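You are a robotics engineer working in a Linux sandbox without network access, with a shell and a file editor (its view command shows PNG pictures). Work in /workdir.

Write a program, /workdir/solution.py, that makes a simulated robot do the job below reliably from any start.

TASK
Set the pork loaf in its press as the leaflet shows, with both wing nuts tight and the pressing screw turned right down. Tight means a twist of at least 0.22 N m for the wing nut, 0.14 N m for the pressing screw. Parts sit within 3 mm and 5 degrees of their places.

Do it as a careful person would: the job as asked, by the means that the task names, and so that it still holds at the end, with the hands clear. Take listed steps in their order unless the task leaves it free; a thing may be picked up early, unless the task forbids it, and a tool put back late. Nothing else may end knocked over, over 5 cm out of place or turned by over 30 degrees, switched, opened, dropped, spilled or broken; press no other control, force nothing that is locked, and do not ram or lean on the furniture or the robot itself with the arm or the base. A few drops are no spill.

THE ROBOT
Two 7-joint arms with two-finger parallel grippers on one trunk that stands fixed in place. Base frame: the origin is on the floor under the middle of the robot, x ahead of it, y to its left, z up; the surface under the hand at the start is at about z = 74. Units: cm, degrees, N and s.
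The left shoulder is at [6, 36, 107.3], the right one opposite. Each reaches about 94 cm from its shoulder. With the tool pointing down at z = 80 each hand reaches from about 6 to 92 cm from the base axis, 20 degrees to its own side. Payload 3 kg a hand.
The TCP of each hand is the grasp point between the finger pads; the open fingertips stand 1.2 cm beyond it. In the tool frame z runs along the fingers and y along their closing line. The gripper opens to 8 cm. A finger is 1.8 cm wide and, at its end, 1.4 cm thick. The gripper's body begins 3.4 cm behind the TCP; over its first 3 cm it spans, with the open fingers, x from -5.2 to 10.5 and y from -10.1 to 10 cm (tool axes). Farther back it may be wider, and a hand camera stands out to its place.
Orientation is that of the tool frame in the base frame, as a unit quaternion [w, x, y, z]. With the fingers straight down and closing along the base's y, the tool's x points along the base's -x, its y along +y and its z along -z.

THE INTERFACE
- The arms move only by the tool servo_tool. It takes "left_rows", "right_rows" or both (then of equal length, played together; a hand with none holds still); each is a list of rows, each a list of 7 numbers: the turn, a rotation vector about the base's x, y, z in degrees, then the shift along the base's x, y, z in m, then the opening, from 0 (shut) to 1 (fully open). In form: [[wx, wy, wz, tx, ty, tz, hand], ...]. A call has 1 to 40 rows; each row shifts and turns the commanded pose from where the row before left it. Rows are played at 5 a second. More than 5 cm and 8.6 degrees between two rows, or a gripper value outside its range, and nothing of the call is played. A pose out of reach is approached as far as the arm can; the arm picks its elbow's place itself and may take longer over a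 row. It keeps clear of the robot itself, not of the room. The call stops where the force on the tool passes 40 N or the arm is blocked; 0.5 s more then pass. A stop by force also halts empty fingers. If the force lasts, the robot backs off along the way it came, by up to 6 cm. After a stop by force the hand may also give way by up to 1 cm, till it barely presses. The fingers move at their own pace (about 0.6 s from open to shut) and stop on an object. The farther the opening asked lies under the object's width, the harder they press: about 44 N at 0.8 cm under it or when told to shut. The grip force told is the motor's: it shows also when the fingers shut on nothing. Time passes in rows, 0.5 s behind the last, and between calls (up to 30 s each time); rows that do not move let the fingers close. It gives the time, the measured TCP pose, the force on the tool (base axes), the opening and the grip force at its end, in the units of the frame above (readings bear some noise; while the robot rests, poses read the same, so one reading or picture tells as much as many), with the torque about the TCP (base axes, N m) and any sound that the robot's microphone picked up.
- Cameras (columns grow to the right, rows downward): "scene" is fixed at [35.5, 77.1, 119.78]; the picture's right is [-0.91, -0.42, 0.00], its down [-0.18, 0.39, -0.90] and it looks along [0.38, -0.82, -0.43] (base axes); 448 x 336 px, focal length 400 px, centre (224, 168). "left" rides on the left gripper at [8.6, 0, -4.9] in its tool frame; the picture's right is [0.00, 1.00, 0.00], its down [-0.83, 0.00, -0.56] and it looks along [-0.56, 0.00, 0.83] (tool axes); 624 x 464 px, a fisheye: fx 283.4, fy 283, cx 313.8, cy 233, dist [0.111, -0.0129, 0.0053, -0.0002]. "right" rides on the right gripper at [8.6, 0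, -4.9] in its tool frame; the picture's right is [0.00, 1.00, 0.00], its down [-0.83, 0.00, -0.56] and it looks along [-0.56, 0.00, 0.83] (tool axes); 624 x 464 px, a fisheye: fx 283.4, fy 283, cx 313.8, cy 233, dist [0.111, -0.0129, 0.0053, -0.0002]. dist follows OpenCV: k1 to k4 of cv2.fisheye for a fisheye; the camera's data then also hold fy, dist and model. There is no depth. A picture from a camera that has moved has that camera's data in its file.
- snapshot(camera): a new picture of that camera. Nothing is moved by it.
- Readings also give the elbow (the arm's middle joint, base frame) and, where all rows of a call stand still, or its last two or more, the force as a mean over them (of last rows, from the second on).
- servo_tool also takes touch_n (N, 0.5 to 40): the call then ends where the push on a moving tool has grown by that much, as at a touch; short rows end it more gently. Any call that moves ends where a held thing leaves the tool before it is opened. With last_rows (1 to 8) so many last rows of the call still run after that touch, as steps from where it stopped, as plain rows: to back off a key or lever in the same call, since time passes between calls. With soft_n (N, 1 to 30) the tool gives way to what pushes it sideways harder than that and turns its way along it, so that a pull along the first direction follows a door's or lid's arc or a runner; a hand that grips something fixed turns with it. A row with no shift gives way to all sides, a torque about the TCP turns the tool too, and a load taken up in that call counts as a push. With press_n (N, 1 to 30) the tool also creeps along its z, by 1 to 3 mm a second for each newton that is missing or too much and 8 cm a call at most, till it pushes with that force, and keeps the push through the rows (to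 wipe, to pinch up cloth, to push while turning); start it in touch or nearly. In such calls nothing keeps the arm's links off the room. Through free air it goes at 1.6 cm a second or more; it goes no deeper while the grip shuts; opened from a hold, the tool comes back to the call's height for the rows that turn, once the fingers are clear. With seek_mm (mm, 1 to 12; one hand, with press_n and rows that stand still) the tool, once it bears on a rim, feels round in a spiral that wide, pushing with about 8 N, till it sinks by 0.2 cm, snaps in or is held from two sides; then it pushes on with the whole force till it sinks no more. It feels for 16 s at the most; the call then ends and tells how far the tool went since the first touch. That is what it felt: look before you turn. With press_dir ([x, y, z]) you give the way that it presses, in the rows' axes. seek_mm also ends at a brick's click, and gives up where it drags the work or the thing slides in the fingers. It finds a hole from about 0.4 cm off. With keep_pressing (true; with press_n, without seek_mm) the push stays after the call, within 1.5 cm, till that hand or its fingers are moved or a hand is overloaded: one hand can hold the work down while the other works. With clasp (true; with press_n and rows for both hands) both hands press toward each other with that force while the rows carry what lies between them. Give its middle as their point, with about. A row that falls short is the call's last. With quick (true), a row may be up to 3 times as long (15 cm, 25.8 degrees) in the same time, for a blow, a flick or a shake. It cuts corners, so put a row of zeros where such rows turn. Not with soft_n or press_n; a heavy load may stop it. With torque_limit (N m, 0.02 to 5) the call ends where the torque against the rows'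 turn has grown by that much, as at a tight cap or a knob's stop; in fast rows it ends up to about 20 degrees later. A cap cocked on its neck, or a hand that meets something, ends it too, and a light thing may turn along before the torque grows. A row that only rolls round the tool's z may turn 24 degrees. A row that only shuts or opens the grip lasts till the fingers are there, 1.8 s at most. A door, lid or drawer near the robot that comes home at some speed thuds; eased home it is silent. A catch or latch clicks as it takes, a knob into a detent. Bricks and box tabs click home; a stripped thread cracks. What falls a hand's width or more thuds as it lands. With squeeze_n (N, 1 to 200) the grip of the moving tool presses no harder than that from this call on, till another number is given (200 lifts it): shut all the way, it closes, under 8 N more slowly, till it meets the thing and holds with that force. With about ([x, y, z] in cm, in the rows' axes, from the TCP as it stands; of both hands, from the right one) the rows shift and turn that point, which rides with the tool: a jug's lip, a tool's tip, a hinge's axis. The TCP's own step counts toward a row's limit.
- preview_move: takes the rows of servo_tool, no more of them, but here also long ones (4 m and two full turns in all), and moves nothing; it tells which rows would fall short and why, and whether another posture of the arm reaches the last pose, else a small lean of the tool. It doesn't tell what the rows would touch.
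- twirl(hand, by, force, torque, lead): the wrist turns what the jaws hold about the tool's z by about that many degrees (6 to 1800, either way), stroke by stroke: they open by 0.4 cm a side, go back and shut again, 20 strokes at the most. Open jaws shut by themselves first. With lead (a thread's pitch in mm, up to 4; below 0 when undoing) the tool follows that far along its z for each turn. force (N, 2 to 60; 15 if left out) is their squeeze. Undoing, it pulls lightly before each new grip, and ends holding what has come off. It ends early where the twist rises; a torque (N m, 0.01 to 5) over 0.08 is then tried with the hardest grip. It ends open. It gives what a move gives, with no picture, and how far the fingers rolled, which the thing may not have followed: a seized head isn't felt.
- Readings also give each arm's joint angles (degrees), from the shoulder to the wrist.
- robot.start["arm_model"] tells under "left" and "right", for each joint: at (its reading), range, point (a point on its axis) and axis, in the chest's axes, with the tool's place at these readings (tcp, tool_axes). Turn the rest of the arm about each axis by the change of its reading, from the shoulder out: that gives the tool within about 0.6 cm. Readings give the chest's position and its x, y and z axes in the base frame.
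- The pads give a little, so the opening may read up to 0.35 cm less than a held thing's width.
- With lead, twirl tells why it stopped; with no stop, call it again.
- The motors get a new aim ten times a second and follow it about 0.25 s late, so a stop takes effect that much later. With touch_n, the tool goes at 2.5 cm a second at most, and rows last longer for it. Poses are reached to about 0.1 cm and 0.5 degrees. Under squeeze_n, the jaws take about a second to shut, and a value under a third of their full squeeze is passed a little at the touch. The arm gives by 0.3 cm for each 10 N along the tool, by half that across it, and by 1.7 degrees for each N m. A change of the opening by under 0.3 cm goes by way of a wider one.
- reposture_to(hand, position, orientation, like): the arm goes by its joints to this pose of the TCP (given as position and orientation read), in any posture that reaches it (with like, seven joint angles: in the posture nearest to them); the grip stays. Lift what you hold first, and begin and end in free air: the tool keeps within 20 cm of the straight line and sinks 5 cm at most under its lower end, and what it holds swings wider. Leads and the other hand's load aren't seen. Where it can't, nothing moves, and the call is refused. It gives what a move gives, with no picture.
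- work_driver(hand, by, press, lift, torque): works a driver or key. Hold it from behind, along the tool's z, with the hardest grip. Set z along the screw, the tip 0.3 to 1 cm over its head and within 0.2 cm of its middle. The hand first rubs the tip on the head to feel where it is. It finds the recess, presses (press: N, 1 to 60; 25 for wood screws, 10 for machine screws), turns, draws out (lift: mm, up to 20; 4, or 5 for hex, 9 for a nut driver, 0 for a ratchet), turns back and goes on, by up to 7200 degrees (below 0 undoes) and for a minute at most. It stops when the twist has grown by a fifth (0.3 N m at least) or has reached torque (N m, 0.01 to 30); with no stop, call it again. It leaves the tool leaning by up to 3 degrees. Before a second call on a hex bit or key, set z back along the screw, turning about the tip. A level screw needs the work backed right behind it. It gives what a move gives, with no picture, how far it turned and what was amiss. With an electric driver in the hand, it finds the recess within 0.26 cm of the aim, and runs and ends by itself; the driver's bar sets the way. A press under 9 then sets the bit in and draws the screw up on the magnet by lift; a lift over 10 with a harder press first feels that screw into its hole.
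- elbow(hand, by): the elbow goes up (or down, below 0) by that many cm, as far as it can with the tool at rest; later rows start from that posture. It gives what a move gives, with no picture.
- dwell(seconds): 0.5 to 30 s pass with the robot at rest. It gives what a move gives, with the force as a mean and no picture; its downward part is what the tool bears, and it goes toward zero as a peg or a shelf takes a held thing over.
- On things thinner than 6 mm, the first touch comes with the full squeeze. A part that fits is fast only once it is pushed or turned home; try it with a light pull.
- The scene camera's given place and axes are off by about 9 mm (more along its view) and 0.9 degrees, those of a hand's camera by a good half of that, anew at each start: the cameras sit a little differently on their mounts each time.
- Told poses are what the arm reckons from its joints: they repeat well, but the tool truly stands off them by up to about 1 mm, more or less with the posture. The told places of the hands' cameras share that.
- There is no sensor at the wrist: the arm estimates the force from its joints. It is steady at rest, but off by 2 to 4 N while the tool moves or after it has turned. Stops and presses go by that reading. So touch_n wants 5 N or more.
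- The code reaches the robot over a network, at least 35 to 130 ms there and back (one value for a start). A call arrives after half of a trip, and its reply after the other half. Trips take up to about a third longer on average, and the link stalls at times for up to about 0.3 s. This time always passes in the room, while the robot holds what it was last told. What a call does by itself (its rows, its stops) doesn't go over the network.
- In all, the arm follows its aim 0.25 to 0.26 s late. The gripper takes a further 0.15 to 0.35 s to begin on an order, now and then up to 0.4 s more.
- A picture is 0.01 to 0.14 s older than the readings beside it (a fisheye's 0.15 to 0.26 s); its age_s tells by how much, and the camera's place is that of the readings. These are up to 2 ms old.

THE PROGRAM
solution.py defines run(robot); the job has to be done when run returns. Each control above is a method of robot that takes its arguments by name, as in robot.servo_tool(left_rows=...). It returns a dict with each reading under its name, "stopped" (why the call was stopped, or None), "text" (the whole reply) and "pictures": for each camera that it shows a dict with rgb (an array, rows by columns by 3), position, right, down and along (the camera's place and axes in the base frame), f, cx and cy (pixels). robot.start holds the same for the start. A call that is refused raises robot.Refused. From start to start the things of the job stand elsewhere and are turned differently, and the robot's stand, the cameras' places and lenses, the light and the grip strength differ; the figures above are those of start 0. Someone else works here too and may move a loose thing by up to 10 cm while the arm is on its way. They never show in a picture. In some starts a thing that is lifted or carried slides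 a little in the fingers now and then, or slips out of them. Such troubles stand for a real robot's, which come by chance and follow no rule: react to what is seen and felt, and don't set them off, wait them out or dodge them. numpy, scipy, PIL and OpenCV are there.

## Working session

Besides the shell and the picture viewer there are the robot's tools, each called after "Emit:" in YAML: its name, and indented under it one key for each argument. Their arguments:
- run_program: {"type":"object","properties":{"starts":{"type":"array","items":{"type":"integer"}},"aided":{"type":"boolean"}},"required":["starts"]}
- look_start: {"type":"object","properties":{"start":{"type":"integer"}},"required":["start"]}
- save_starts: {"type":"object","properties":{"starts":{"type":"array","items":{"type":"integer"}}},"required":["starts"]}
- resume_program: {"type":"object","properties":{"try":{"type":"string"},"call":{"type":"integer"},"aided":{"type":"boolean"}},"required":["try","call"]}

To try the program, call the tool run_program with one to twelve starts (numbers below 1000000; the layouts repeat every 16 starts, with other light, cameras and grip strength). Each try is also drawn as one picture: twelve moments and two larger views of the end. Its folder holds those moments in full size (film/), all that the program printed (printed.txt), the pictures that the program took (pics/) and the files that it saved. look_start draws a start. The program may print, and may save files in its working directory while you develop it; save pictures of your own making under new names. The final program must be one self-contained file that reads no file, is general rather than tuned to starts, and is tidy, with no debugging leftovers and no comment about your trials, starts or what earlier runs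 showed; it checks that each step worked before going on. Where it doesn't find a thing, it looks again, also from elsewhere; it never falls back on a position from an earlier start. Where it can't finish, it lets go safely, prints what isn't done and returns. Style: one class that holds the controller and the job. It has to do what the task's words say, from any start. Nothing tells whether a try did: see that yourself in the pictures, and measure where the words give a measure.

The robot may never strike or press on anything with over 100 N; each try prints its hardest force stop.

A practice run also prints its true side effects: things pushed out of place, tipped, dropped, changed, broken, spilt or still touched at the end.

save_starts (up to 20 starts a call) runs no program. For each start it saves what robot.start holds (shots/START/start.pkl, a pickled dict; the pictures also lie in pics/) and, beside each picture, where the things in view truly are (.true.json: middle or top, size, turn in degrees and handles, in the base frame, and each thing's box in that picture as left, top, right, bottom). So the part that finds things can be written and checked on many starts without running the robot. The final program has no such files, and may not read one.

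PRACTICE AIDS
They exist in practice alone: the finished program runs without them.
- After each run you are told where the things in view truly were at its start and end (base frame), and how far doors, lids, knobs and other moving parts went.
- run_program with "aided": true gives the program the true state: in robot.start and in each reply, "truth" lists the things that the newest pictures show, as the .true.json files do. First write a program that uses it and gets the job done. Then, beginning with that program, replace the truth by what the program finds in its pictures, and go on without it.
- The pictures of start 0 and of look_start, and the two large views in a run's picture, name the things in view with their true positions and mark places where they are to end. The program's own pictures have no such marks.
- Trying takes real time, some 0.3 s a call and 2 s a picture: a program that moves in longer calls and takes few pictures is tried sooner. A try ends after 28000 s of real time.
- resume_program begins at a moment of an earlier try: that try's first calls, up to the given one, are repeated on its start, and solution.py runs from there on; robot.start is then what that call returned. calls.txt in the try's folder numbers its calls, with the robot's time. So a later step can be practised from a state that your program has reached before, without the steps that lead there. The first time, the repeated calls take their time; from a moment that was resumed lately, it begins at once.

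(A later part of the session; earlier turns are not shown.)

```bash
cd /workdir && cat src/45_plans.py
```

```text
# ---------------------------------------------------------------- choosing grips and places

# Where each part is gripped: yaw of the jaws, x and height of the point, width there, how much
# higher the hand may stay to keep off what is below, and a price.
GRIP_POINTS = dict(
    mould=[(0, 0, 7.3, 5.76, 0, 0), (0, 0, 8.2, 5.76, 0, 0.6), (0, 0, 5.5, 5.76, 0, 1)],
    loaf=[(0, 0, z, 4.84, 0, price) for z, price in ((4.5, 0), (6, 0), (7, 0.3), (7.4, 2))],
    plunger=[(0, 0, 2.75, 1.8, 0.2, 0), (0, 0, 2.1, 1.8, 0.6, 1), (0, 0, 0.2, 5.0, 0.7, 8)],
    tube=[(0, 0, z, 1.78, 0.8, price) for z, price in ((11, 0), (11.7, 1), (8, 1))],
    bar=[(0, x, 1.4, 2.8, 0.4, 0.9 * abs(x)) for x in (0, -2, 2, -4, 4, -6, 6)],
    nut=[(90, 0, 1.85, 4.15, 0.7, 0), (0, 0, 1.4, 1.8, 0.45, 2), (90, 0, 1.6, 4.15, 1.1, 6)],
    screw=[(0, 0, 5.2, 1.4, 0.3, 0), (90, 0, 5.3, 5.2, 0.85, 1), (0, 0, 3.3, 1.8, 0.8, 2)])
# How far above its seat a part may be let go, to slide the rest of the way.
SLIDE = dict(mould=0, loaf=3.5, plunger=0.9, tube=1.0, bar=0, nut=0, screw=0)
# How each part can be put down on the way, with the number of spots to try for that.
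UPRIGHT = [(np.eye(3), 6)]
LYING = [(rotation, 2) for rotation in rests((90, 180, 45))]
FLAT = [(rotation, 3) for rotation in rests((0, 180, 45))]
STOPOVERS = dict(mould=UPRIGHT + LYING, loaf=UPRIGHT + LYING, tube=UPRIGHT + LYING, bar=FLAT,
                 plunger=UPRIGHT + [(rotation, 2) for rotation in rests((122, 360, 45))],
                 nut=FLAT + [(rotation, 2) for rotation in rests((121, 360, 45))],
                 screw=[(rotation, 2) for rotation in rests((97, 360, 45))])
# Points on the rim of a part's base, and how far it may be tipped over them and still fall back.
TIPPING = dict(nut=[((0, y, 0), angle) for y in (-0.9, 0.9) for angle in (25, 36)],
               plunger=[((x, 0, 0), 50) for x in (-2.4, 2.4)],
               bar=[((0, y, 0), 60) for y in (-1.4, 1.4)])


def spun(frame, step):
    """The frame turned about its own z by each multiple of the step."""
    return np.array([frame @ pose(rotation=about_z(yaw)) for yaw in range(0, 360, step)])


def screwed(frame, angle, pitch):
    """The frame after it is done up by an angle on a right-handed thread."""
    return frame @ pose((0, 0, -pitch * angle / 360), about_z(-angle))


def twins(name, frame):
    """The poses in which a part looks the same as in this one."""
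    frames = spun(frame, 10 if name in ROUND else 180)
    if name in TWO_ENDED:
        flip = pose(2 * kinds()[name].body.middle, about_x(180))
        frames = np.concatenate([frames, frames @ flip])
    return frames


def nearest_twin(name, frame, like):
    """Of the poses in which a part looks as in this frame, the one turned most like another."""
    return max(twins(name, frame), key=lambda twin: np.trace(twin[:3, :3].T @ like[:3, :3]))


def fits_round(name, tool, opening):
    """Whether the open hand, in this pose on a part, stays clear of it."""
    body, palm = kinds()[name].body, palm_points()
    return (gap_to(body, carried(tool, finger_points(opening))).min() > 0.2
            and gap_to(body, carried(tool, palm[palm[:, 2] > -6.5])).min() > 0.3)


@functools.cache
def grips(name):
    """The ways to hold a part, cheapest first. A skew grip is good only for moving it aside."""
    skews = (0, -11, 11, -21, 21) if name == "bar" else (0,)
    pitches = range(-30, 31, 10) if name == "bar" else range(-170, 181, 10)
    ways = []
    for (yaw, x, z, width, spare, price), pitch, skew, play in itertools.product(
            GRIP_POINTS[name], pitches, skews, (1.5, 0.8)):
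        tool = tool_pose((x, 0, z), yaw, pitch) @ pose(rotation=about_x(skew))
        opening = round(width + play + abs(skew) / 50, 1)
        if fits_round(name, tool, opening):
            price += abs(skew) / 4 + min(1, abs(pitch) / 50) + 2 * (1.5 - play)
            ways.append(Record(tool=tool, width=width, opening=opening, skew=skew, rough=False,
                               spare=spare, price=price))
    return sorted(ways, key=lambda way: way.price)


def rough_grips(name, frame):
    """Grips from above across a part as it lies; it may twist in them, so they only move it aside."""
    body, ways = kinds()[name].body, []
    points = carried(frame, body.points)
    spots = [body.middle + share * (body.corners.max(0) - body.middle) * axis
             for axis in np.eye(3)[np.ptp(body.corners, axis=0) > 7] for share in (-0.6, 0.6)]
    for spot, yaw, pitch, play in itertools.product(
            [body.middle, *spots], range(0, 360, 15), (0, -20, 20, -40, 40), (1.4, 0.8)):
        point = carried(frame, spot)
        point[2] = max(point[2], points[:, 2].min() + 1.0)
        tool = tool_pose(point, yaw, pitch)
        local = carried(inverse(tool), points)
        across = local[abs(local[:, 0]) < 1.2, 1]
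        tool = inverse(frame) @ tool @ pose((0, (across.min() + across.max()) / 2, 0))
        width, opening = np.ptp(across), round(np.ptp(across) + play, 1)
        if opening <= 8 and fits_round(name, tool, opening):
            price = 2 * width + np.linalg.norm(spot - body.middle) + 2 * (1.4 - play)
            ways.append(Record(tool=tool, width=width, opening=opening, skew=0, rough=True,
                               spare=0.7, price=price))
    return sorted(ways, key=lambda way: way.price)


def best_pick(maps, hand, name, frame, grip):
    """The cheapest tool pose that takes the part with this grip, and its cost."""
    tools = twins(name, frame) @ grip.tool
    tools = tools[posture(hand, tools).usable & posture(hand, raised(tools, 5)).usable]
    if not len(tools):
        return None, np.inf
    rise = (0.2 - headroom(maps.widened[1], tools, finger_points(grip.opening))).clip(0, grip.spare)
    tools = raised(tools, rise)
    costs = strain(hand, tools) + 3 * rise + crowding(maps, hand, tools, grip.opening)
    return tools[costs.argmin()], costs.min()


def best_place(maps, hand, place, tool_in_part, width):
    """The cheapest of a place's poses for a part held so, with how far above it to let go."""
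    tools = place.frames @ tool_in_part
    hovering = raised(tools, place.depth + 1.5)
    usable = posture(hand, tools).usable & posture(hand, hovering).usable
    frames, tools, hovering = place.frames[usable], tools[usable], hovering[usable]
    if not len(tools):
        return Record(cost=np.inf)
    opening = min(8.0, round(width + 1.0, 1))
    rise = np.maximum(0.3 - headroom(maps.widened[0], tools, finger_points(opening)),
                      0.4 - headroom(maps.widened[1], tools, palm_points())).clip(0, place.slide)
    costs = (np.maximum(strain(hand, tools), strain(hand, hovering)) + 0.3 * rise
             + crowding(maps, hand, raised(tools, rise), opening))
    best = costs.argmin()
    return Record(cost=costs[best], frame=frames[best], rest=frames[best] @ inverse(place.tip),
                  rise=rise[best], opening=opening)


def best_carry(maps, name, ways, start, places, bound=np.inf):
    """The cheapest way for one hand to take a part from one place to any of these, or None."""
    best = None
    for place, (number, grip), hand in itertools.product(places, enumerate(ways), HANDS):
        key, cost = (number, grip.rough, hand), grip.price + place.price + place.onward
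        if cost < bound and not (grip.skew and place.final):
            if key not in start.picks:
                start.picks[key] = best_pick(maps, hand, name, start.rest, grip)
            tool, more = start.picks[key]
            if cost + more < bound and key not in place.costs:
                place.costs[key] = best_place(maps, hand, place, grip.tool, grip.width).cost
            cost += more + place.costs.get(key, np.inf)
            if cost < bound:
                best, bound = Record(cost=cost, hand=hand, grip=grip, tool=tool, place=place), cost
    return best


def make_place(frames, depth=0.0, slide=0.0, final=False, tip=np.eye(4), price=0.0):
    """Equally good poses for a part, how deep it goes in there, and how far it may slide in.

    With a tip, the part is let go that much off its pose. onward is the cost of going on from here.
    """
    return Record(frames=frames @ tip, rest=frames[0], depth=depth, slide=slide, final=final,
                  tip=tip, price=price, onward=0.0 if final else np.inf, picks={}, costs={})


def stopovers(maps, inside, name, ways):
    """Roomy level places, best within both arms' reach, where a part can be gripped anew."""
    kind, places, found = kinds()[name], grid(0.5), []
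    heights = maps.widened[0][cells_of(places, 0.2)]
    level = ndimage.maximum_filter(heights, 3) - ndimage.minimum_filter(heights, 3) < 0.1
    level &= (inside > 0.5) & (heights < heights.min() + BOARD + 0.3)
    room = np.pad(0.5 * ndimage.distance_transform_edt(level), 30)
    farthest = np.hypot(places[..., 0] - SHOULDER[0], abs(places[..., 1]) + SHOULDER[1])
    for rotation, count in ways:
        cover = carried(resting(kind, rotation, (0, 0, 0)), kind.body.points)[:, :2]
        cells = np.vstack([cover * share for share in (0, 1, 2)]).round().astype(int) + 30
        margin = np.min([room[x:x + len(level), y:y + level.shape[1]]
                         for x, y in np.unique(cells, axis=0)], 0)
        merit = np.where(margin > 0.9, np.minimum(margin, 4) - 0.3 * (farthest - 74).clip(0), -99)
        for _ in range(count):
            cell = np.unravel_index(merit.argmax(), merit.shape)
            if merit[cell] > -99:
                frames = twins(name, resting(kind, rotation, [*places[cell], heights[cell]]))
                found.append(make_place(frames, slide=1.0, price=STOPOVER_PRICE))
                for rim, angle in TIPPING.get(name, []) if rotation[2, 2] > 0.99 else []:
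                    turn = angle * unit(np.cross([0, 0, 1], rim))
                    tip = nudged(np.eye(4), np.array(rim), np.r_[0, 0, 0, turn])
                    found.append(make_place(frames, slide=2.0, tip=tip, price=2 * STOPOVER_PRICE))
                merit[np.linalg.norm(places - places[cell], axis=-1) < 8] = -99
    return found


def plan_carry(maps, inside, name, frame, place):
    """The next carry toward the place: straight there if that is easy, else to a stopover."""
    start, ways = make_place(frame[None]), grips(name)
    best = best_carry(maps, name, ways, start, [place])
    if best and best.cost < STOPOVER_PRICE + 1:
        return best
    stops, goals = stopovers(maps, inside, name, STOPOVERS[name]), [place]
    for _ in range(3):
        bound = best.cost if best else np.inf
        for stop in stops:
            onward = best_carry(maps, name, ways, stop, goals, min(stop.onward, bound - stop.price))
            stop.onward = onward.cost if onward else stop.onward
        goals = sorted(stops, key=lambda stop: stop.price + stop.onward)
        best = best_carry(maps, name, ways, start, goals, bound) or best
        if best:
            return best
    return best_carry(maps, name, rough_grips(name, frame), start, goals)


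def shortfall(frames):
    """A cost for how far the press's rods and middle lie from where upright tools reach easily."""
    points = frames[:, None, :2, 3] + np.array([*RODS, 0])[:, None] * frames[:, None, :2, 0]
    far = np.array([np.linalg.norm(points - SHOULDER[:2] * [1, side], axis=-1) for side in (1, -1)])
    return ((0.2 * (far - 75.5).clip(0, 12) ** 2).sum((0, 2))
            + 100 * (far.min(0) - 77.5).clip(0).sum(1))


def slid(frame, moves):
    """The frame after each of these moves along x and y and about the vertical."""
    frames = shifted([frame] * len(moves), moves * [1, 1, 0])
    frames[:, :3, :3] = spin(moves * [0, 0, 1]) @ frame[:3, :3]
    return frames


def pick_cost(maps, name, frame):
    """What the cheapest way to pick a part up costs."""
    best = 50.0
    for grip, hand in itertools.product(grips(name), HANDS):
        if grip.price < best:
            best = min(best, grip.price + best_pick(maps, hand, name, frame, grip)[1])
    return best


def plan_drag(maps_for, inside, foot, parts):
    """How to slide the foot, held by its ring, to where the arms work better; None if it may stay.

    maps_for(thing, frame) gives the obstacles without that thing and with the foot in that pose.
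    """
    def burden(frame):
        return sum(pick_cost(maps_for(part, frame), part.name, part.frame) for part in near)

    near = [part for part in parts if abs(part.frame[1, 3] - foot.frame[1, 3]) < 22]
    around, maps, start = maps_for(foot, foot.frame), maps_for(None, foot.frame), foot.frame
    moves = np.mgrid[-20:5:1.0, -12:13:1.0, -80:81:10.0].reshape(3, -1).T
    costs = shortfall(slid(start, moves)) + np.linalg.norm(moves * [0.1, 0.1, 0.02], axis=1)
    plate = skin([box(9.5, 5, (0.2, 0.3))], 0.9)
    holds = np.array([tool_pose((0, 0, PLATE + FINGERTIP + 0.12), yaw, pitch)
                      for yaw in range(0, 360, 6) for pitch in (0, -8, 8)])
    prices = [(price, hand, number) for hand in HANDS for number, price in enumerate(
        crowding(maps, hand, start @ holds, 8.0) + strain(hand, start @ holds)) if price < np.inf]
    best, bound, tried = None, shortfall(start[None])[0] + burden(start) - DRAG_PRICE, []
    for cost, move in zip(np.sort(costs), moves[np.argsort(costs)]):
        if cost > bound or len(tried) == 25:
            break
        path = slid(start, np.outer(np.linspace(0, 1, 9), move))
        if (any(np.linalg.norm((move - other) * [1, 1, 0.1]) < 2.5 for other in tried)
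                or inside[cells_of(carried(path[-1], plate), 0.5)].min() < 0.5
                or headroom(around.widened[2], path[-1:], plate).min() < -0.05
                or headroom(around.widened[1], path[1:], plate).min() < -0.05):
            continue
        tried.append(move)
        for _, hand, number in sorted(prices)[:12]:
            tools = path @ holds[number]
            if (np.isfinite(crowding(around, hand, tools, 8.0)).all()
                    and abs(np.diff(posture(hand, tools).twist)).max() < 90):
                total = cost + burden(path[-1])
                if total < bound:
                    best, bound = Record(hand=hand, move=move, hold=holds[number]), total
                break
    return best
```

```bash
cd /workdir && sed -n 1,420p src/50_job.py
```

```text
# ---------------------------------------------------------------- the job

# The leaflet's steps: the part, what it goes on, where on that it comes to rest when it is put
# on, and how deep it goes in for that.
STEPS = [Record(name=name, host=host, seat=np.array([x, 0, z]), depth=mouth - z)
         for name, host, x, z, mouth in [
             ("mould", "foot", 0, PLATE, RING_TOP),
             ("loaf", "mould", 0, 0, 9.0),
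             ("plunger", "mould", 0, 7.8, 9.0),
             *[("tube", "foot", x, PLATE, ROD_TOP) for x in RODS],
             ("bar", "foot", 0, TUBE_TOP, ROD_TOP),
             *[("nut", "foot", x, BAR_TOP + 0.75, ROD_TOP) for x in RODS],
             ("screw", "foot", 0, BAR_TOP - 1.5, BAR_TOP)]]
# Threaded parts: the pitch, their height on the foot when right down, the tool's pose on them for
# turning, the width gripped, the opening that clears them, the turn per row when nearly down, the
# turn of a stroke once they are down, and the twist to be reached (N m).
THREADS = dict(
    nut=Record(pitch=0.125, home=BAR_TOP, hold=tool_pose((0, 0, 1.75)), width=1.7, opening=5.6,
               pace=6.0, nudge=6.0, twist=0.33),
    screw=Record(pitch=0.15, home=BAR_TOP - 2.4, hold=tool_pose((0, 0, 5.9)), width=1.4,
                 opening=6.6, pace=2.5, nudge=2.5, twist=0.3))
# Tool poses of the survey, for the right hand and mirrored for the left: x, |y|, z, yaw, pitch.
SURVEY = [(56, 40, 104, 0, 10), (72, 44, 102, 0, 15), (72, 36, 103, 90, -10),
          (68, 26, 104, 140, 10), (68, 24, 104, 45, 20), (70, 24, 104, -75, 0)]
PARKED = (36, 56, 104, -34, 0)          # out of the other arm's way
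FINISHED = (44, 28, 108, 0, 0)          # clear of the press and the table


def station(hand, x, y, z, yaw, pitch):
    return tool_pose((x, y * SIDE[hand], z), -yaw * SIDE[hand], pitch)


class Trouble(Exception):
    """A step did not work out."""


class PressSetter:
    """Finds the parts and puts the press together, step by step."""

    def __init__(self, robot):
        self.robot = robot
        self.state = dict(robot.start)
        self.opening = dict.fromkeys(HANDS, 8.0)
        self.mounts, self.tints = {}, {}
        self.table, self.inside = 74.0, None
        names = ["board", "board", "leaflet", "foot", "bar", "loaf", "tube", "tube", "nut", "nut",
                 "screw", "plunger", "mould"]
        self.things = [Record(name=name, frame=None, score=0.0, misses=0, step=None)
                       for name in names]
        self.foot = self.named("foot")[0]
        self.fixtures = []
        self.hand = None            # the hand that is at work
        self.held = None            # the part in it, with its pose in the tool frame
        self.step = None            # the step that is being done
        self.surveys = 0
        self.doubts = 0             # looks that found fault since anything last went well

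    # ------------------------------------------------------------ moving

    def tool(self, hand=None):
        hand = hand or self.hand
        w, x, y, z = self.state[hand + "_orientation"]
        return pose(self.state[hand + "_position"], Rotation.from_quat([x, y, z, w]).as_matrix())

    def reading(self, name):
        return self.state[f"{self.hand}_{name}"]

    def play(self, steps, rest=0, **options):
        """Play each hand's turns and shifts; gives why the robot stopped short, or None."""
        count = max(len(own) for own in steps.values()) + rest
        rows = {hand + "_rows": [[*map(float, step), self.opening[hand] / 8]
                                 for step in [*own, *np.zeros((count - len(own), 6))]]
                for hand, own in steps.items()}
        for first in range(0, count, 40):
            self.state = self.robot.servo_tool(
                **{name: own[first:first + 40] for name, own in rows.items()}, **options)
            if self.state["stopped"]:
                return self.state["stopped"]
        return None

    def follow(self, paths, stride, rest=2):
        """Take the hands along paths of tool poses through free air."""
        stopped = self.play({hand: steps_along(path, stride) for hand, path in paths.items()}, rest)
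        if stopped:
            raise Trouble(f"the arm was stopped: {stopped}")
        for hand, path in paths.items():
            error = inverse(path[-1]) @ self.tool(hand)
            if np.linalg.norm(error[:3, 3]) > 1 or np.linalg.norm(turn_of(error[:3, :3])) > 4:
                raise Trouble(f"the {hand} arm did not get where it was sent")

    def move(self, goal, stride=1.5, rest=2):
        self.follow({self.hand: np.array([self.tool(), goal])}, stride, rest)

    def feel(self, goal, force=7.0, stride=0.4):
        """Go straight toward the goal until something is touched; gives the distance left."""
        steps = steps_along(np.array([self.tool(), goal]), stride, 3.0)
        stopped = self.play({self.hand: steps}, touch_n=force)
        if self.held and not self.gripping(self.held.width):
            raise Trouble(f"the {self.held.thing.name} has left the fingers: {stopped}")
        return np.linalg.norm(self.tool()[:3, 3] - goal[:3, 3])

    def lift(self, height):
        """Raise the held part; tells whether it came. One that is caught stays where it was."""
        start = self.tool()
        if self.feel(raised(start, height), 15.0, 0.3) < 0.5:
            return True
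        self.move(start, 0.3)
        return False

    def open_to(self, width):
        self.opening[self.hand] = min(8.0, width)
        self.play({self.hand: np.zeros((1, 6))})
        return self.reading("gripper_width")

    def gripping(self, width):
        return abs(self.reading("gripper_width") - width) < 0.5

    def travel(self, goal):
        """Up, over everything on the way, and down to the goal."""
        start, maps = self.tool(), self.maps(self.held and self.held.thing)
        path = route(self.hand, start, goal)
        opening = round(self.opening[self.hand], 1)
        points = [palm_points(), finger_points(8.0), finger_points(opening)]
        if self.held:
            points.append(carried(self.held.pose, kinds()[self.held.thing.name].body.points))
        points = np.vstack(points).astype(np.float32)
        heights = maps.widened[-1]
        if np.linalg.norm((goal - start)[:2, 3]) > 10:
            heights = np.maximum(heights, self.loose_top())
        lack = np.maximum(2 - headroom(heights, path, points),
                          1 - arm_headroom(maps, self.hand, path))
        path = within_reach(self.hand, arched(path, lack))
        self.follow({self.hand: np.array([start, *path, goal])}, 3.0 if self.held else 4.0)
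        self.lift_elbow(self.hand)

    def lift_elbow(self, hand):
        """Bring the elbow back up; the shoulder winds itself round a little on every trip."""
        for _ in range(3):
            if abs(self.state[hand + "_joint angles"][2]) > 24:
                self.state = self.robot.elbow(hand=hand, by=10)

    def loose_top(self):
        """The top of the highest loose part, which someone may have put anywhere meanwhile."""
        sizes = [np.ptp(carried(part.frame, kinds()[part.name].body.corners)[:, 2])
                 for part in self.loose() if part.name != "tube"]
        return self.table + BOARD + max(sizes, default=0.0)

    def park(self):
        if self.hand:
            self.travel(station(self.hand, *PARKED))
        self.hand = None

    def use(self, hand):
        if self.hand != hand:
            self.park()
        self.hand = hand

    def withdraw(self, tool, by):
        """The pose this far back from a grip, as nearly upward as the fingers' flats allow."""
        return shifted(tool, by * unit([0, 0, 1] - tool[:3, 1] * tool[2, 1]))

    # ------------------------------------------------------------ looking

    def named(self, name):
        return [thing for thing in self.things if thing.name == name]

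    def loose(self):
        """The parts that are known to lie about: neither on the press nor in the hand."""
        return [thing for thing in self.things
                if thing.name in SLIDE and thing.frame is not None and not thing.step
                and not (self.held and self.held.thing is thing)]

    def mounted(self):
        """The parts that are on the press."""
        return [thing for thing in self.things if thing.step]

    def bodies(self, *without):
        """Shapes and poses of the things whose place is known."""
        return [(kinds()[thing.name].bulk, thing.frame) for thing in self.things + self.fixtures
                if thing.frame is not None and not any(thing is other for other in without)]

    def hiders(self, *without):
        """What may hide a thing from the cameras."""
        return self.bodies(*without, *self.named("board"))

    def maps(self, without=None, foot_frame=None):
        bodies = self.bodies(without, self.foot)
        if without is not self.foot:
            frame = self.foot.frame if foot_frame is None else foot_frame
            bodies.append((kinds()["foot"].bulk, frame))
        across = grid(0.5)[self.inside > 0][:, 1]
        return obstacles(bodies, self.table, (across.min() - 1, across.max() + 1))

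    def look(self, hand=None):
        hand = hand or self.hand
        picture = self.robot.snapshot(camera=hand)["pictures"][hand]
        view = make_view(picture, hand, self.tool(hand), self.state[hand + "_gripper_width"])
        if self.mounts:
            correct_view(view, self.mounts[hand])
            paint(view, self.tints[hand])
        return view

    def sweep(self):
        """Pictures of the table from all round, each time from somewhat different places."""
        back, turn = [(0, 0), (4, -22), (2, 18)][self.surveys % 3]
        self.surveys += 1
        self.park()

        def go(**stations):
            self.follow({hand: route(hand, self.tool(hand), station(hand, *place))
                         for hand, place in stations.items()}, 4.5)
            for hand in HANDS:
                self.lift_elbow(hand)

        views = []
        self.opening = dict.fromkeys(HANDS, 8.0)
        for x, y, z, yaw, pitch in SURVEY:
            go(**dict.fromkeys(HANDS, (x - back, y, z, yaw + turn, pitch)))
            views += [self.look(hand) for hand in HANDS]
        for hand, other in (HANDS, HANDS[::-1]):
            go(**{hand: (66 - back, 5, 105, turn, 10), other: PARKED})
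            views.append(self.look(hand))
            self.hand = hand
        return views

    def calibrate(self, views):
        self.mounts = mounting_errors(views)
        for view in views:
            correct_view(view, self.mounts[view.hand])
        for hand in HANDS:
            self.tints[hand] = table_tint([view for view in views if view.hand == hand], self.table)
        for view in views:
            paint(view, self.tints[view.hand])
        self.inside = table_top(views, self.table)

    def settled(self, name, frame):
        """A fitted pose, made exactly upright and put on its support where it nearly is."""
        frame = max(twins(name, frame),
                    key=lambda twin: (round(twin[2, 2], 2), twin[:3, 0] @ frame[:3, 0]))
        lean = angle_between(frame[:3, 2], [0, 0, 1])
        if lean > (1.5 if name == "bar" else 6):
            return frame
        middle = kinds()[name].body.middle
        rotation = swing(frame[:3, 2], [0, 0, 1]) @ frame[:3, :3]
        frame = pose(carried(frame, middle) - rotation @ middle, rotation)
        for level in (self.table, self.table + BOARD):
            if abs(frame[2, 3] - level) < 0.25:
                frame[2, 3] = level
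        return frame

    def update(self, thing, frame):
        """Note a thing's new pose; what is on the press goes with its foot."""
        frame = self.settled(thing.name, frame)
        if thing is self.foot and thing.frame is not None:
            frame = max(spun(frame, 180), key=lambda twin: twin[:3, 0] @ thing.frame[:3, 0])
            frame[2, 3] = self.table
            for part in self.mounted():
                part.frame = frame @ inverse(thing.frame) @ part.frame
        thing.frame = frame

    def model(self, thing):
        """The shape to fit for a thing, and what may hide it; the foot has its tubes and bar on."""
        own = [part for part in self.mounted()
               if thing is self.foot and part.name in ("tube", "bar")]
        body = joined([(kinds()[part.name].body, inverse(thing.frame) @ part.frame)
                       for part in [thing, *own]])
        return body, self.hiders(thing, self.held and self.held.thing, *own)

    def recheck(self, thing, views):
        """Fit a thing anew where it was; tells whether it is still there."""
        body, others = self.model(thing)
        near = nearest_views(views, carried(thing.frame, body.middle * [1, 1, 0.3]), 7)
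        found = fit(body, thing.frame, near, leeway([0.2] * 3, [2] * 3), others)
        there = found.score > max(SURE, 0.75 * thing.score)
        if there:
            self.update(thing, found.frame)
        return there

    def floor_for(self, thing, tumbled_off):
        """Maps of the height that a thing may stand at, and of where there is room for it."""
        def heights(things):
            return height_map([(kinds()[other.name].bulk, other.frame) for other in things
                               if other.frame is not None and other is not thing], self.table, 0.5)

        ground = np.minimum(heights(self.named("board")), self.table + BOARD)
        if thing.name == "board":
            taken = ndimage.binary_dilation(ground > self.table, iterations=16)
            return ground, (self.inside > 0) & ~taken
        if tumbled_off:
            ground = np.maximum(ground, np.minimum(heights([self.foot]), self.table + PLATE))
        tops = heights([other for other in self.things if other.name != "board"
                        and not (thing is self.foot and other.step)])
        taken = ndimage.binary_dilation(tops > ground + 0.8 * tumbled_off)
        return ground, (self.inside > 0) & ~taken

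    def find(self, thing, views):
        """Search the views for a thing; a part that got lost may also lean or be on the press."""
        kind, astray = kinds()[thing.name], self.surveys > 1 and thing.name in SLIDE
        aside = self.mounted() if thing is self.foot else [self.foot] if astray else []
        fits = [search(kind, kind.rests + (tumbled(thing.name) if astray else []), views,
                       *self.floor_for(thing, astray), self.hiders(thing, *aside))]
        if astray and self.step and self.step.name == thing.name:
            rises = np.r_[np.arange(0, self.step.depth - 0.5, 1.5), self.step.depth]
            seats = spun(self.seat_of(self.step), 30)[:6 if thing.name in THREADS else 1]
            fits += [refit(kind, raised(seat, rise), views, self.hiders(thing), 0.3)
                     for rise in rises for seat in seats]
        found = max(filter(None, fits), key=lambda found: found.score + 0.3 * found.colour,
                    default=None)
        if not found or found.score < (SURE if thing.misses < 2 else SURE - 0.06):
            return False
        if thing is self.foot and thing.frame is None:
            self.level_table(found.frame)
        thing.score = found.score
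        self.update(thing, found.frame)
        return True

    def mount_rack(self, views):
        """Find which board carries the rack, and which way round."""
        frames = [twin for board in self.named("board") if board.frame is not None
                  for twin in twins("board", board.frame)]
        scores = [fit(kinds()["rack"].body, frame, views, leeway([0.1] * 3, [0.1] * 3)).score
                  for frame in frames]
        self.fixtures = [thing for thing in self.fixtures if thing.name != "rack"]
        if frames:
            self.fixtures.append(Record(name="rack", frame=frames[np.argmax(scores)]))

    def survey(self):
        """Look the whole table over and note where everything is."""
        views = self.sweep()
        if not self.mounts:
            self.calibrate(views)
        lost = [thing for thing in self.things
                if not thing.step and (thing.frame is None or not self.recheck(thing, views))]
        for thing in lost:
            if thing is not self.foot:
                thing.frame = None
        for thing in lost:
            thing.misses = 0 if self.find(thing, views) else thing.misses + 1
        self.mount_rack(views)
        missing = [thing.name for thing in lost if 0 < thing.misses < 3]
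        if missing or self.foot.frame is None:
            raise Trouble(f"not found: {', '.join(missing) or 'foot'}")

    def level_table(self, foot_frame):
        """Take the table's height from the large things that lie flat on it."""
        flat = [thing for thing in self.things if thing.frame is not None]
        boards = [thing.frame[2, 3] for thing in flat if thing.name == "board"]
        self.table = float(np.mean([foot_frame[2, 3]] * 2 + boards))
        for thing in flat:
            thing.frame[2, 3] = self.table

    def fit_in(self, view, thing, spread, pivot=None, start=None):
        """Fit a thing to one close view, with the held part and the other things in the way."""
        body, others = self.model(thing)
        if self.held:
            others.append((kinds()[self.held.thing.name].bulk, view.tool @ self.held.pose))
        return fit(body, thing.frame if start is None else start, [view], spread, others, pivot)

    def confirm(self, thing):
        """Check from close by that a thing and its neighbours are as known; gives its fine pose."""
        view, enough = self.look(), max(0.12, SURE - 0.04 - 0.15 * self.doubts)
        lean = 0.3 if thing.frame[2, 2] > 0.9999 else 1.5
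        found = self.fit_in(view, thing, leeway([0.3, 0.3, 0.07], [lean, lean, 3]))
        moved = found.score < enough or np.linalg.norm((found.frame - thing.frame)[:3, 3]) > 0.9
        for other in [] if self.doubts else self.loose():
            if other is not thing and np.linalg.norm((other.frame - thing.frame)[:2, 3]) < 16:
                edges = outline(kinds()[other.name].body, other.frame, view, self.hiders(other))[0]
                if len(edges) > 60:
                    moved |= self.fit_in(view, other, leeway([0.25] * 3, [2] * 3)).score < 0.25
        if moved:
            self.doubts += 1
            raise Trouble(f"things near the {thing.name} are not where they were")
        return found.frame

    def measure_hold(self, view):
        """Find how the held part sits in the fingers, where it may slide; tells if it was seen."""
        held, axes = self.held, view.tool[:3, :3]
        body, frame = kinds()[held.thing.name].body, view.tool @ held.pose
        down = unit(axes[:, 1] * axes[2, 1] - [0, 0, 1])

        def fitted(slip, skew, drop=0.0, aside=0.0, tilt=0.0):
            step = np.r_[drop * down + aside * np.cross(axes[:, 1], down), tilt * axes[:, 1]]
            spread, pivot = leeway([slip, 0.05, slip], [skew, 12 * slip, 1], axes), view.tool[:3, 3]
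            return fit(body, nudged(frame, pivot, step), [view], spread, pivot=pivot)

        found, skew = fitted(0.12, 0.6), 12 if held.grip.skew else 1
        fits = [fitted(0.5, skew, drop) for drop in (0, 0.8, 1.6)]
        if max(other.score for other in [found, *fits]) < HELD_WELL:
            fits += [fitted(0.5, skew, *start) for start in itertools.product(
                (-0.8, 0, 0.8, 1.6, 2.4), (-0.9, 0, 0.9), (-14, 0, 14))]
        found = max([found, *fits], key=lambda other: other.score + 0.04 * (other is found))
        if found.score > SURE:
            held.pose = inverse(view.tool) @ found.frame
        return found.score > SURE

    # ------------------------------------------------------------ handling parts

    def pick(self, thing, carry):
        """Look at a part from close by, grip it and lift it off its support."""
        grip, body = carry.grip, kinds()[thing.name].body
        self.use(carry.hand)
        self.opening[self.hand] = min(8.0, grip.opening)
        height = max(3.5, carried(thing.frame, body.corners)[:, 2].max() + 3.5 - carry.tool[2, 3])
        self.travel(self.withdraw(carry.tool, height))
        before = thing.frame
        thing.frame = self.refined(thing, self.confirm(thing))
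        tool = thing.frame @ inverse(before) @ carry.tool
        self.move(self.withdraw(tool, height - 1.5), rest=0)
        left = self.feel(tool)
        if left > 0.3:
            raise Trouble(f"the hand met something on its way down to the {thing.name}")
        gripped = nearest_twin(thing.name, thing.frame, tool @ inverse(grip.tool))
        hold = inverse(self.tool()) @ gripped
        width = self.open_to(0)
        least = 0.7 if grip.rough else grip.width - 0.5
        if not least < width < grip.width + (0.6 if grip.skew else 0.3):
            raise Trouble(f"the fingers did not get hold of the {thing.name}")
        hold[1, 3] -= carried(hold, grip.tool[:3, 3])[1]
```

```bash
cd /workdir && sed -n 420,790p src/50_job.py
```

```text
        hold[1, 3] -= carried(hold, grip.tool[:3, 3])[1]
        self.held = Record(thing=thing, pose=hold, width=width, grip=grip)
        if thing.name == "tube" and thing.frame[2, 2] > 0.9:
            self.fixtures.append(Record(name="peg", frame=thing.frame))
        if not self.lift(4):
            raise Trouble(f"the {thing.name} is caught fast")

    def refined(self, thing, frame):
        """The fitted pose, kept upright if the thing was taken to stand upright."""
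        return self.settled(thing.name, frame) if thing.frame[2, 2] > 0.9999 else frame

    def let_go(self, opening, frame):
        """Open the fingers on a part that is to stay in this pose, and draw the hand clear."""
        thing, self.held = self.held.thing, None
        thing.frame = frame
        self.open_to(opening)
        top = carried(frame, kinds()[thing.name].body.corners)[:, 2].max()
        self.move(self.withdraw(self.tool(), max(4, top + 3.5 - self.tool()[2, 3])), 1.0)

    def best_spot(self, places):
        """The best pose for the held part among these places, or None if the hand reaches none."""
        maps = self.maps(self.held.thing)
        spots = [best_place(maps, self.hand, place, inverse(self.held.pose), self.held.width)
                 for place in places]
        return min((spot for spot in spots if spot.cost < np.inf), key=lambda spot: spot.cost,
                   default=None)

    def choose_spot(self, places):
        spot = self.best_spot(places)
        if not spot:
            raise Trouble(f"the {self.held.thing.name} cannot be put there as it is held")
        return spot

    def put_down(self, places):
        """Put the held part down on the table, with a long feel for it if its pose is in doubt."""
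        spot = self.choose_spot(places)
        self.travel(raised(spot.frame @ inverse(self.held.pose), 4))
        seen = not self.held.grip.rough and self.measure_hold(self.look())
        tool = raised(spot.frame @ inverse(self.held.pose), spot.rise - 0.2)
        self.move(raised(tool, 1.5 if seen else 4), rest=0)
        if self.feel(tool if seen else raised(tool, -2)) > 0.8 and seen:
            self.fixtures.append(Record(name="peg", frame=pose(spot.frame[:3, 3])))
            raise Trouble(f"something is in the way of the {self.held.thing.name}")
        self.let_go(spot.opening, self.settled(self.held.thing.name, spot.rest))

    def seat_of(self, step):
        return self.named(step.host)[0].frame @ pose(step.seat)

    def aim(self, step, before=None):
        """Look at the held part and its host; gives the seat's pose, as before if it is hidden."""
        view, host, mouth = self.look(), self.named(step.host)[0], step.seat + [0, 0, step.depth]
        if not self.measure_hold(view):
            raise Trouble(f"the {step.name} is not seen well in the fingers")
        found = self.fit_in(view, host, leeway([0.2, 0.2, 0.06], [0.3, 0.3, 0.6]),
                            carried(host.frame, mouth))
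        if before and found.count < 0.45 * before.count:
            return before
        if found.score < 0.3:
            raise Trouble(f"the {host.name} is not seen where it was")
        turn = wrapped(heading(found.frame[:3, 0]) - heading(host.frame[:3, 0]))
        return Record(point=carried(found.frame, mouth) - [0, 0, step.depth], turn=about_z(turn),
                      count=found.count)

    def insert(self, step, place):
        """Line the held part up over its seat and lower it in, feeling round where it catches."""
        name, depth = self.held.thing.name, place.depth
        spot = self.choose_spot([place])
        lookout = raised(spot.frame @ inverse(self.held.pose), depth + 3)
        if name == "bar":               # lined up, the bar hides the whole press from the camera
            inward = np.sign(lookout[:3, 1] @ -posture(self.hand, lookout).outward) or 1
            lookout = shifted(lookout, 4.5 * inward * lookout[:3, 1])
        self.travel(lookout)
        aim = self.aim(step)

        def seated():
            return pose(aim.point, aim.turn @ spot.frame[:3, :3])

        def tool_at(height):
            return raised(seated(), height) @ inverse(self.held.pose)

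        def height():
            return (self.tool() @ self.held.pose)[2, 3] - aim.point[2]

        for attempt in range(4):
            self.move(tool_at(depth + 0.9), 1.0)
            aim = self.aim(step, aim)
            rise = (self.best_spot([make_place(seated()[None], 0, place.slide)]) or spot).rise
            goal, enough = rise or -0.7, rise + (0.45 * depth if name in THREADS else 0.3)
            entry = max(goal, depth - 1.8)
            self.move(tool_at(depth + 0.35), 0.3, rest=0)
            for seeks in range(5):
                if height() > entry + 0.1:
                    self.feel(raised(self.tool(), entry - height()), 8.0, 0.2)
                if goal + 0.1 < height() < entry + 0.2 and entry > goal:
                    self.feel(raised(self.tool(), goal - height()), 10.0, 0.5)
                if height() < enough:
                    if rise and height() < rise - 0.1:
                        self.move(raised(self.tool(), rise - height()), 0.3)
                    return Record(frame=seated(), opening=spot.opening)
                if seeks == 4 or not (self.seek(3 + attempt) or height() < enough):
                    break
            if not self.lift(depth + 0.9 - height()):
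                return Record(frame=self.tool() @ self.held.pose, opening=spot.opening)
            aim = self.aim(step, aim)
        raise Trouble(f"the {name} does not go in")

    def seek(self, reach):
        """Feel round with the held part, this many mm wide; tells whether it sank."""
        before = self.tool()[2, 3]
        self.play({self.hand: np.zeros((1, 6))}, press_n=9, seek_mm=reach, press_dir=[0, 0, -1])
        if not self.gripping(self.held.width):
            raise Trouble(f"the {self.held.thing.name} has left the fingers")
        return self.tool()[2, 3] < before - 0.2

    def sits(self, step, frame, seat):
        """Whether a part in this pose is on the seat of its step."""
        error, loose = inverse(seat) @ nearest_twin(step.name, frame, seat), step.name in THREADS
        return (np.linalg.norm(error[:2, 3]) < 0.45 and -0.45 - 0.6 * loose < error[2, 3] < 0.45
                and angle_between(error[:3, 2], [0, 0, 1]) < (10 if loose else 5)
                and (step.name != "bar" or error[0, 0] > 0.998))

    def check_seated(self, thing, step):
        """Look whether a part that was let go sits on its seat."""
        view, host = self.look(), self.named(step.host)[0]
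        found = self.fit_in(view, thing, leeway([0.15, 0.15, 0.15], [1.5, 1.5, 2]))
        under = self.fit_in(view, host, leeway([0.15, 0.15, 0.06], [0.3, 0.3, 0.6]))
        if found.score < 0.25 or not self.sits(step, found.frame, under.frame @ pose(step.seat)):
            raise Trouble(f"the {thing.name} is not seen to sit where it should")
        if host is self.foot:
            self.update(host, under.frame)

    def note_mounted(self, thing, step):
        seat = self.seat_of(step)
        if thing.name in THREADS:
            seat = pose([*seat[:2, 3], thing.frame[2, 3]], about_z(heading(thing.frame[:3, 0])))
        thing.frame, thing.step = seat, step

    def install(self, step):
        """Bring a part to its seat, by way of stopovers where one grip cannot do it."""
        name, seat, self.step = step.name, self.seat_of(step), step
        place = make_place(spun(seat, 180 if name == "bar" else 10), step.depth, SLIDE[name], True)
        for _ in range(5):
            loose = [thing for thing in self.loose() if thing.name == name]
            for thing in loose:
                if self.sits(step, thing.frame, seat):
                    return self.note_mounted(thing, step)
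            plans = [(plan_carry(self.maps(thing), self.inside, name, thing.frame, place), thing)
                     for thing in loose]
            plans = [(carry, thing) for carry, thing in plans if carry]
            if not plans:
                raise Trouble(f"no {name} is seen that a hand can take")
            carry, thing = min(plans, key=lambda plan: (not plan[0].place.final, plan[0].cost))
            self.pick(thing, carry)
            if carry.grip.skew:
                self.measure_hold(self.look())
            if not carry.place.final:
                self.put_down([carry.place])
                continue
            spot = self.insert(step, place)
            self.let_go(spot.opening, spot.frame)
            self.check_seated(thing, step)
            return self.note_mounted(thing, step)
        raise Trouble(f"the {name} could not be brought into a good grip")

    def slide_foot(self):
        """Slide the foot by its ring to where both arms can work on it, if that is worth while."""
        drag = plan_drag(self.maps, self.inside, self.foot, self.loose())
        if drag:
            self.use(drag.hand)
            self.opening[self.hand] = 8.0
            self.travel(raised(self.foot.frame @ drag.hold, ROD_TOP + 1))
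            self.update(self.foot, self.confirm(self.foot))
            tool = self.foot.frame @ drag.hold
            self.move(raised(tool, ROD_TOP), rest=0)
            self.feel(raised(tool, 1.5), 10.0, 0.5)
            self.move(raised(tool, 1.2))
            if self.feel(raised(tool, -1.0), stride=0.15) > 1.3:
                raise Trouble("the hand met something on its way down to the foot's ring")
            self.move(raised(self.tool(), 0.17), rest=1)
            if abs(self.open_to(0) - 6.95) > 0.4:
                raise Trouble("the fingers did not get hold of the foot's ring")
            hold = inverse(self.foot.frame) @ self.tool()
            path = slid(self.foot.frame, np.outer(np.linspace(0, 1, 12), drag.move)) @ hold
            stopped = self.play({self.hand: steps_along(path, 0.6, 3.0)}, rest=2)
            self.update(self.foot, self.tool() @ inverse(hold))
            self.open_to(8.0)
            self.move(raised(self.tool(), ROD_TOP + 1), 2.0)
            if stopped:
                raise Trouble(f"the foot did not slide: {stopped}")
            self.update(self.foot, self.confirm(self.foot))
        if shortfall(self.foot.frame[None])[0] > 200:
            raise Trouble("the foot stands too far away to turn the nuts")

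    # ------------------------------------------------------------ threads

    def roll(self, angle, stride, sink=0.0, **options):
        """Roll the upright tool by an angle; gives the angle rolled, and why it stopped short."""
        start, count = self.tool(), int(abs(angle) / stride) + 1
        steps = np.tile([0, 0, angle / count, 0, 0, -sink / count / 100], (count, 1))
        stopped = self.play({self.hand: steps}, **options)
        turn = heading(self.tool()[:3, 0]) - heading(start[:3, 0])
        return angle / 2 + wrapped(turn - angle / 2), stopped

    def approach_thread(self, thing):
        """Bring an upright hand over a threaded part, the present one if it can turn it well."""
        thread, maps = THREADS[thing.name], self.maps(thing)
        sweep = spun(thing.frame, 15) @ thread.hold
        costs = {}
        for hand in HANDS:
            tools = sweep[abs(posture(hand, sweep).twist + 45) < 110]
            worst = (crowding(maps, hand, tools, thread.opening) + strain(hand, tools)).max()
            costs[hand] = worst + 3 * (hand != self.hand)
        self.use(min(costs, key=costs.get))
        if costs[self.hand] == np.inf:
            raise Trouble(f"no hand has room to turn the {thing.name}")
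        frames = spun(thing.frame, 180)
        thing.frame = frames[abs(self.stroke_left(frames @ thread.hold) - 110).argmin()]
        self.opening[self.hand] = thread.opening
        self.travel(raised(thing.frame @ thread.hold, 3.5))

    def stroke_left(self, tools):
        """How far the wrist can go on doing up from these poses, within its middle half turn."""
        return 90 + SIDE[self.hand] * (posture(self.hand, tools).twist + 45)

    def sight_thread(self, thing):
        """Find from above how a threaded part stands; tells whether it is turned as was thought."""
        view = self.look()
        found = self.fit_in(view, self.foot, leeway([0.2, 0.2, 0.05], [0.2, 0.2, 2]))
        if found.score < 0.3:
            raise Trouble("the press is not seen where it was")
        self.update(self.foot, found.frame)
        fits = [self.fit_in(view, thing, leeway([0.15] * 3, [0.5, 0.5, 8]), start=frame)
                for frame in spun(thing.frame, 30)[:6]]
        found = max(fits, key=lambda found: found.score + 0.03 * (found is fits[0]))
        if found.score < 0.3:
            raise Trouble(f"the {thing.name} is not seen on its thread")
        before, thing.frame = thing.frame, self.settled(thing.name, found.frame)
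        thing.frame[:2, 3] = (thing.frame + self.seat_of(thing.step))[:2, 3] / 2
        return angle_between(before[:3, 0], thing.frame[:3, 0]) < 20

    def height_left(self, thing):
        """How far a threaded part has still to go down."""
        return thing.frame[2, 3] - self.table - THREADS[thing.name].home

    def stroke(self, thing, angle, pace, limit):
        """Grip a threaded part, do it up by an angle and let go.

        Gives the twist that it took at the end, and whether the stroke was cut short. The wrist's
        reading has an offset that wanders, so the twist is its drop as the fingers open.
        """
        thread = THREADS[thing.name]
        if not -0.35 < self.open_to(0) - thread.width < 0.9:
            raise Trouble(f"the fingers did not get hold of the {thing.name}")
        start = self.tool()
        sink = thread.pitch * angle / 360
        turn, stopped = self.roll(-angle, pace, sink, rest=2, torque_limit=limit)
        if turn < -150:
            middle = (start[:2, 3] + self.tool()[:2, 3]) / 2
            thing.frame[:2, 3] += 0.6 * (middle - thing.frame[:2, 3])
        thing.frame = screwed(thing.frame, -turn, thread.pitch)
        thing.frame[2, 3] -= min(0, self.height_left(thing))
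        loaded = self.reading("wrist_torque")[2]
        self.open_to(thread.opening)
        return loaded - self.reading("wrist_torque")[2], bool(stopped)

    def tighten(self, thing):
        """Do a part up, in shorter and slower strokes as it comes down, till it takes its twist."""
        thread, twists, resists, turned = THREADS[thing.name], [0.0], False, 0
        while min(twists[-3:]) < thread.twist and min(twists[-2:]) < 1.5 * thread.twist:
            if self.stroke_left(self.tool()) < (-35 if resists else 10):
                thing.frame = thing.frame @ pose(rotation=about_z(180))
                self.roll(180, 23)
                self.move(thing.frame @ thread.hold, rest=0)
                turned += 180
            if turned > 3600 or len(twists) > 120:
                raise Trouble(f"the {thing.name} does not get tight")
            room = self.stroke_left(self.tool())
            if resists:
                twist, stopped = self.stroke(thing, thread.nudge, thread.pace, 0.9)
            elif self.height_left(thing) < 0.25:
                twist, stopped = self.stroke(thing, min(room, 48), thread.pace, 0.35)
            else:
                twist, stopped = self.stroke(thing, room, 15, 0.6)
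            twists.append(0.9 if stopped and resists else twist)
            resists = stopped or twist > 0.17

    def turn_home(self, step):
        """Turn a threaded part down until it is tight, and look whether it is right down."""
        thing = next(thing for thing in self.things if thing.step is step)
        self.approach_thread(thing)
        if not self.sight_thread(thing):
            self.approach_thread(thing)
        if self.feel(thing.frame @ THREADS[thing.name].hold) > 0.3:
            raise Trouble(f"the hand met something on its way down to the {thing.name}")
        self.tighten(thing)
        self.move(raised(self.tool(), 4), 1.0)
        self.sight_thread(thing)
        if self.height_left(thing) > 0.28:
            raise Trouble(f"the {thing.name} is tight before it is down")

    # ------------------------------------------------------------ the whole job

    def clear_hand(self):
        """Put down what the hand still holds, so that it stays if that can be, and get clear."""
        if self.held and self.reading("gripper_width") > 0.6 and self.lift(2):
            self.measure_hold(self.look())
            name, maps = self.held.thing.name, self.maps(self.held.thing)
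            places = stopovers(maps, self.inside, name, STOPOVERS[name])
            if not self.best_spot(places):
                as_held = (self.tool() @ self.held.pose)[:3, :3]
                places = stopovers(maps, self.inside, name, [(as_held, 6)])
            self.put_down(places)
        elif self.hand:
            self.held = None
            self.open_to(max(self.opening[self.hand], self.reading("gripper_width") + 1.2))
            self.move(self.withdraw(self.tool(), 4), 1.0)

    def lower_load(self):
        """Lower what the hand still holds until it rests on whatever is below."""
        if self.held:
            self.held = None
            self.feel(raised(self.tool(), self.table + 2 - self.tool()[2, 3]))

    def persist(self, action, *arguments):
        """Do a step; after trouble, clear the hand, look the table over and try again."""
        for attempt in range(7):
            try:
                if attempt or not self.surveys:
                    self.clear_hand()
                    self.survey()
                action(*arguments)
                self.doubts = 0
                return
            except (Trouble, self.robot.Refused) as trouble:
                print("trouble:", trouble)
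        raise Trouble("it went wrong too often")

    def stand_back(self):
        self.park()
        for hand in HANDS:
            self.hand = hand
            self.travel(station(hand, *FINISHED))

    def give_up(self, jobs):
        """Leave the hands empty and clear, and tell what is not done."""
        for action in (self.clear_hand, self.lower_load, self.clear_hand, self.park):
            try:
                action()
            except (Trouble, self.robot.Refused) as trouble:
                print("trouble:", trouble)
        print("not done:", "; ".join(label for label, *_ in jobs))

    def run(self):
        jobs = [("bring the press foot within reach", self.slide_foot)]
        for step in STEPS:
            jobs.append((f"put the {step.name} in place", self.install, step))
            if step.name in THREADS:
                jobs.append((f"tighten the {step.name}", self.turn_home, step))
        jobs.append(("move the hands clear", self.stand_back))
        for number, (_, *job) in enumerate(jobs):
            try:
                self.persist(*job)
            except Trouble:
                return self.give_up(jobs[number:])
        print("done: the loaf is in the press, and the nuts and the screw are tight")


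def run(robot):
    PressSetter(robot).run()
```

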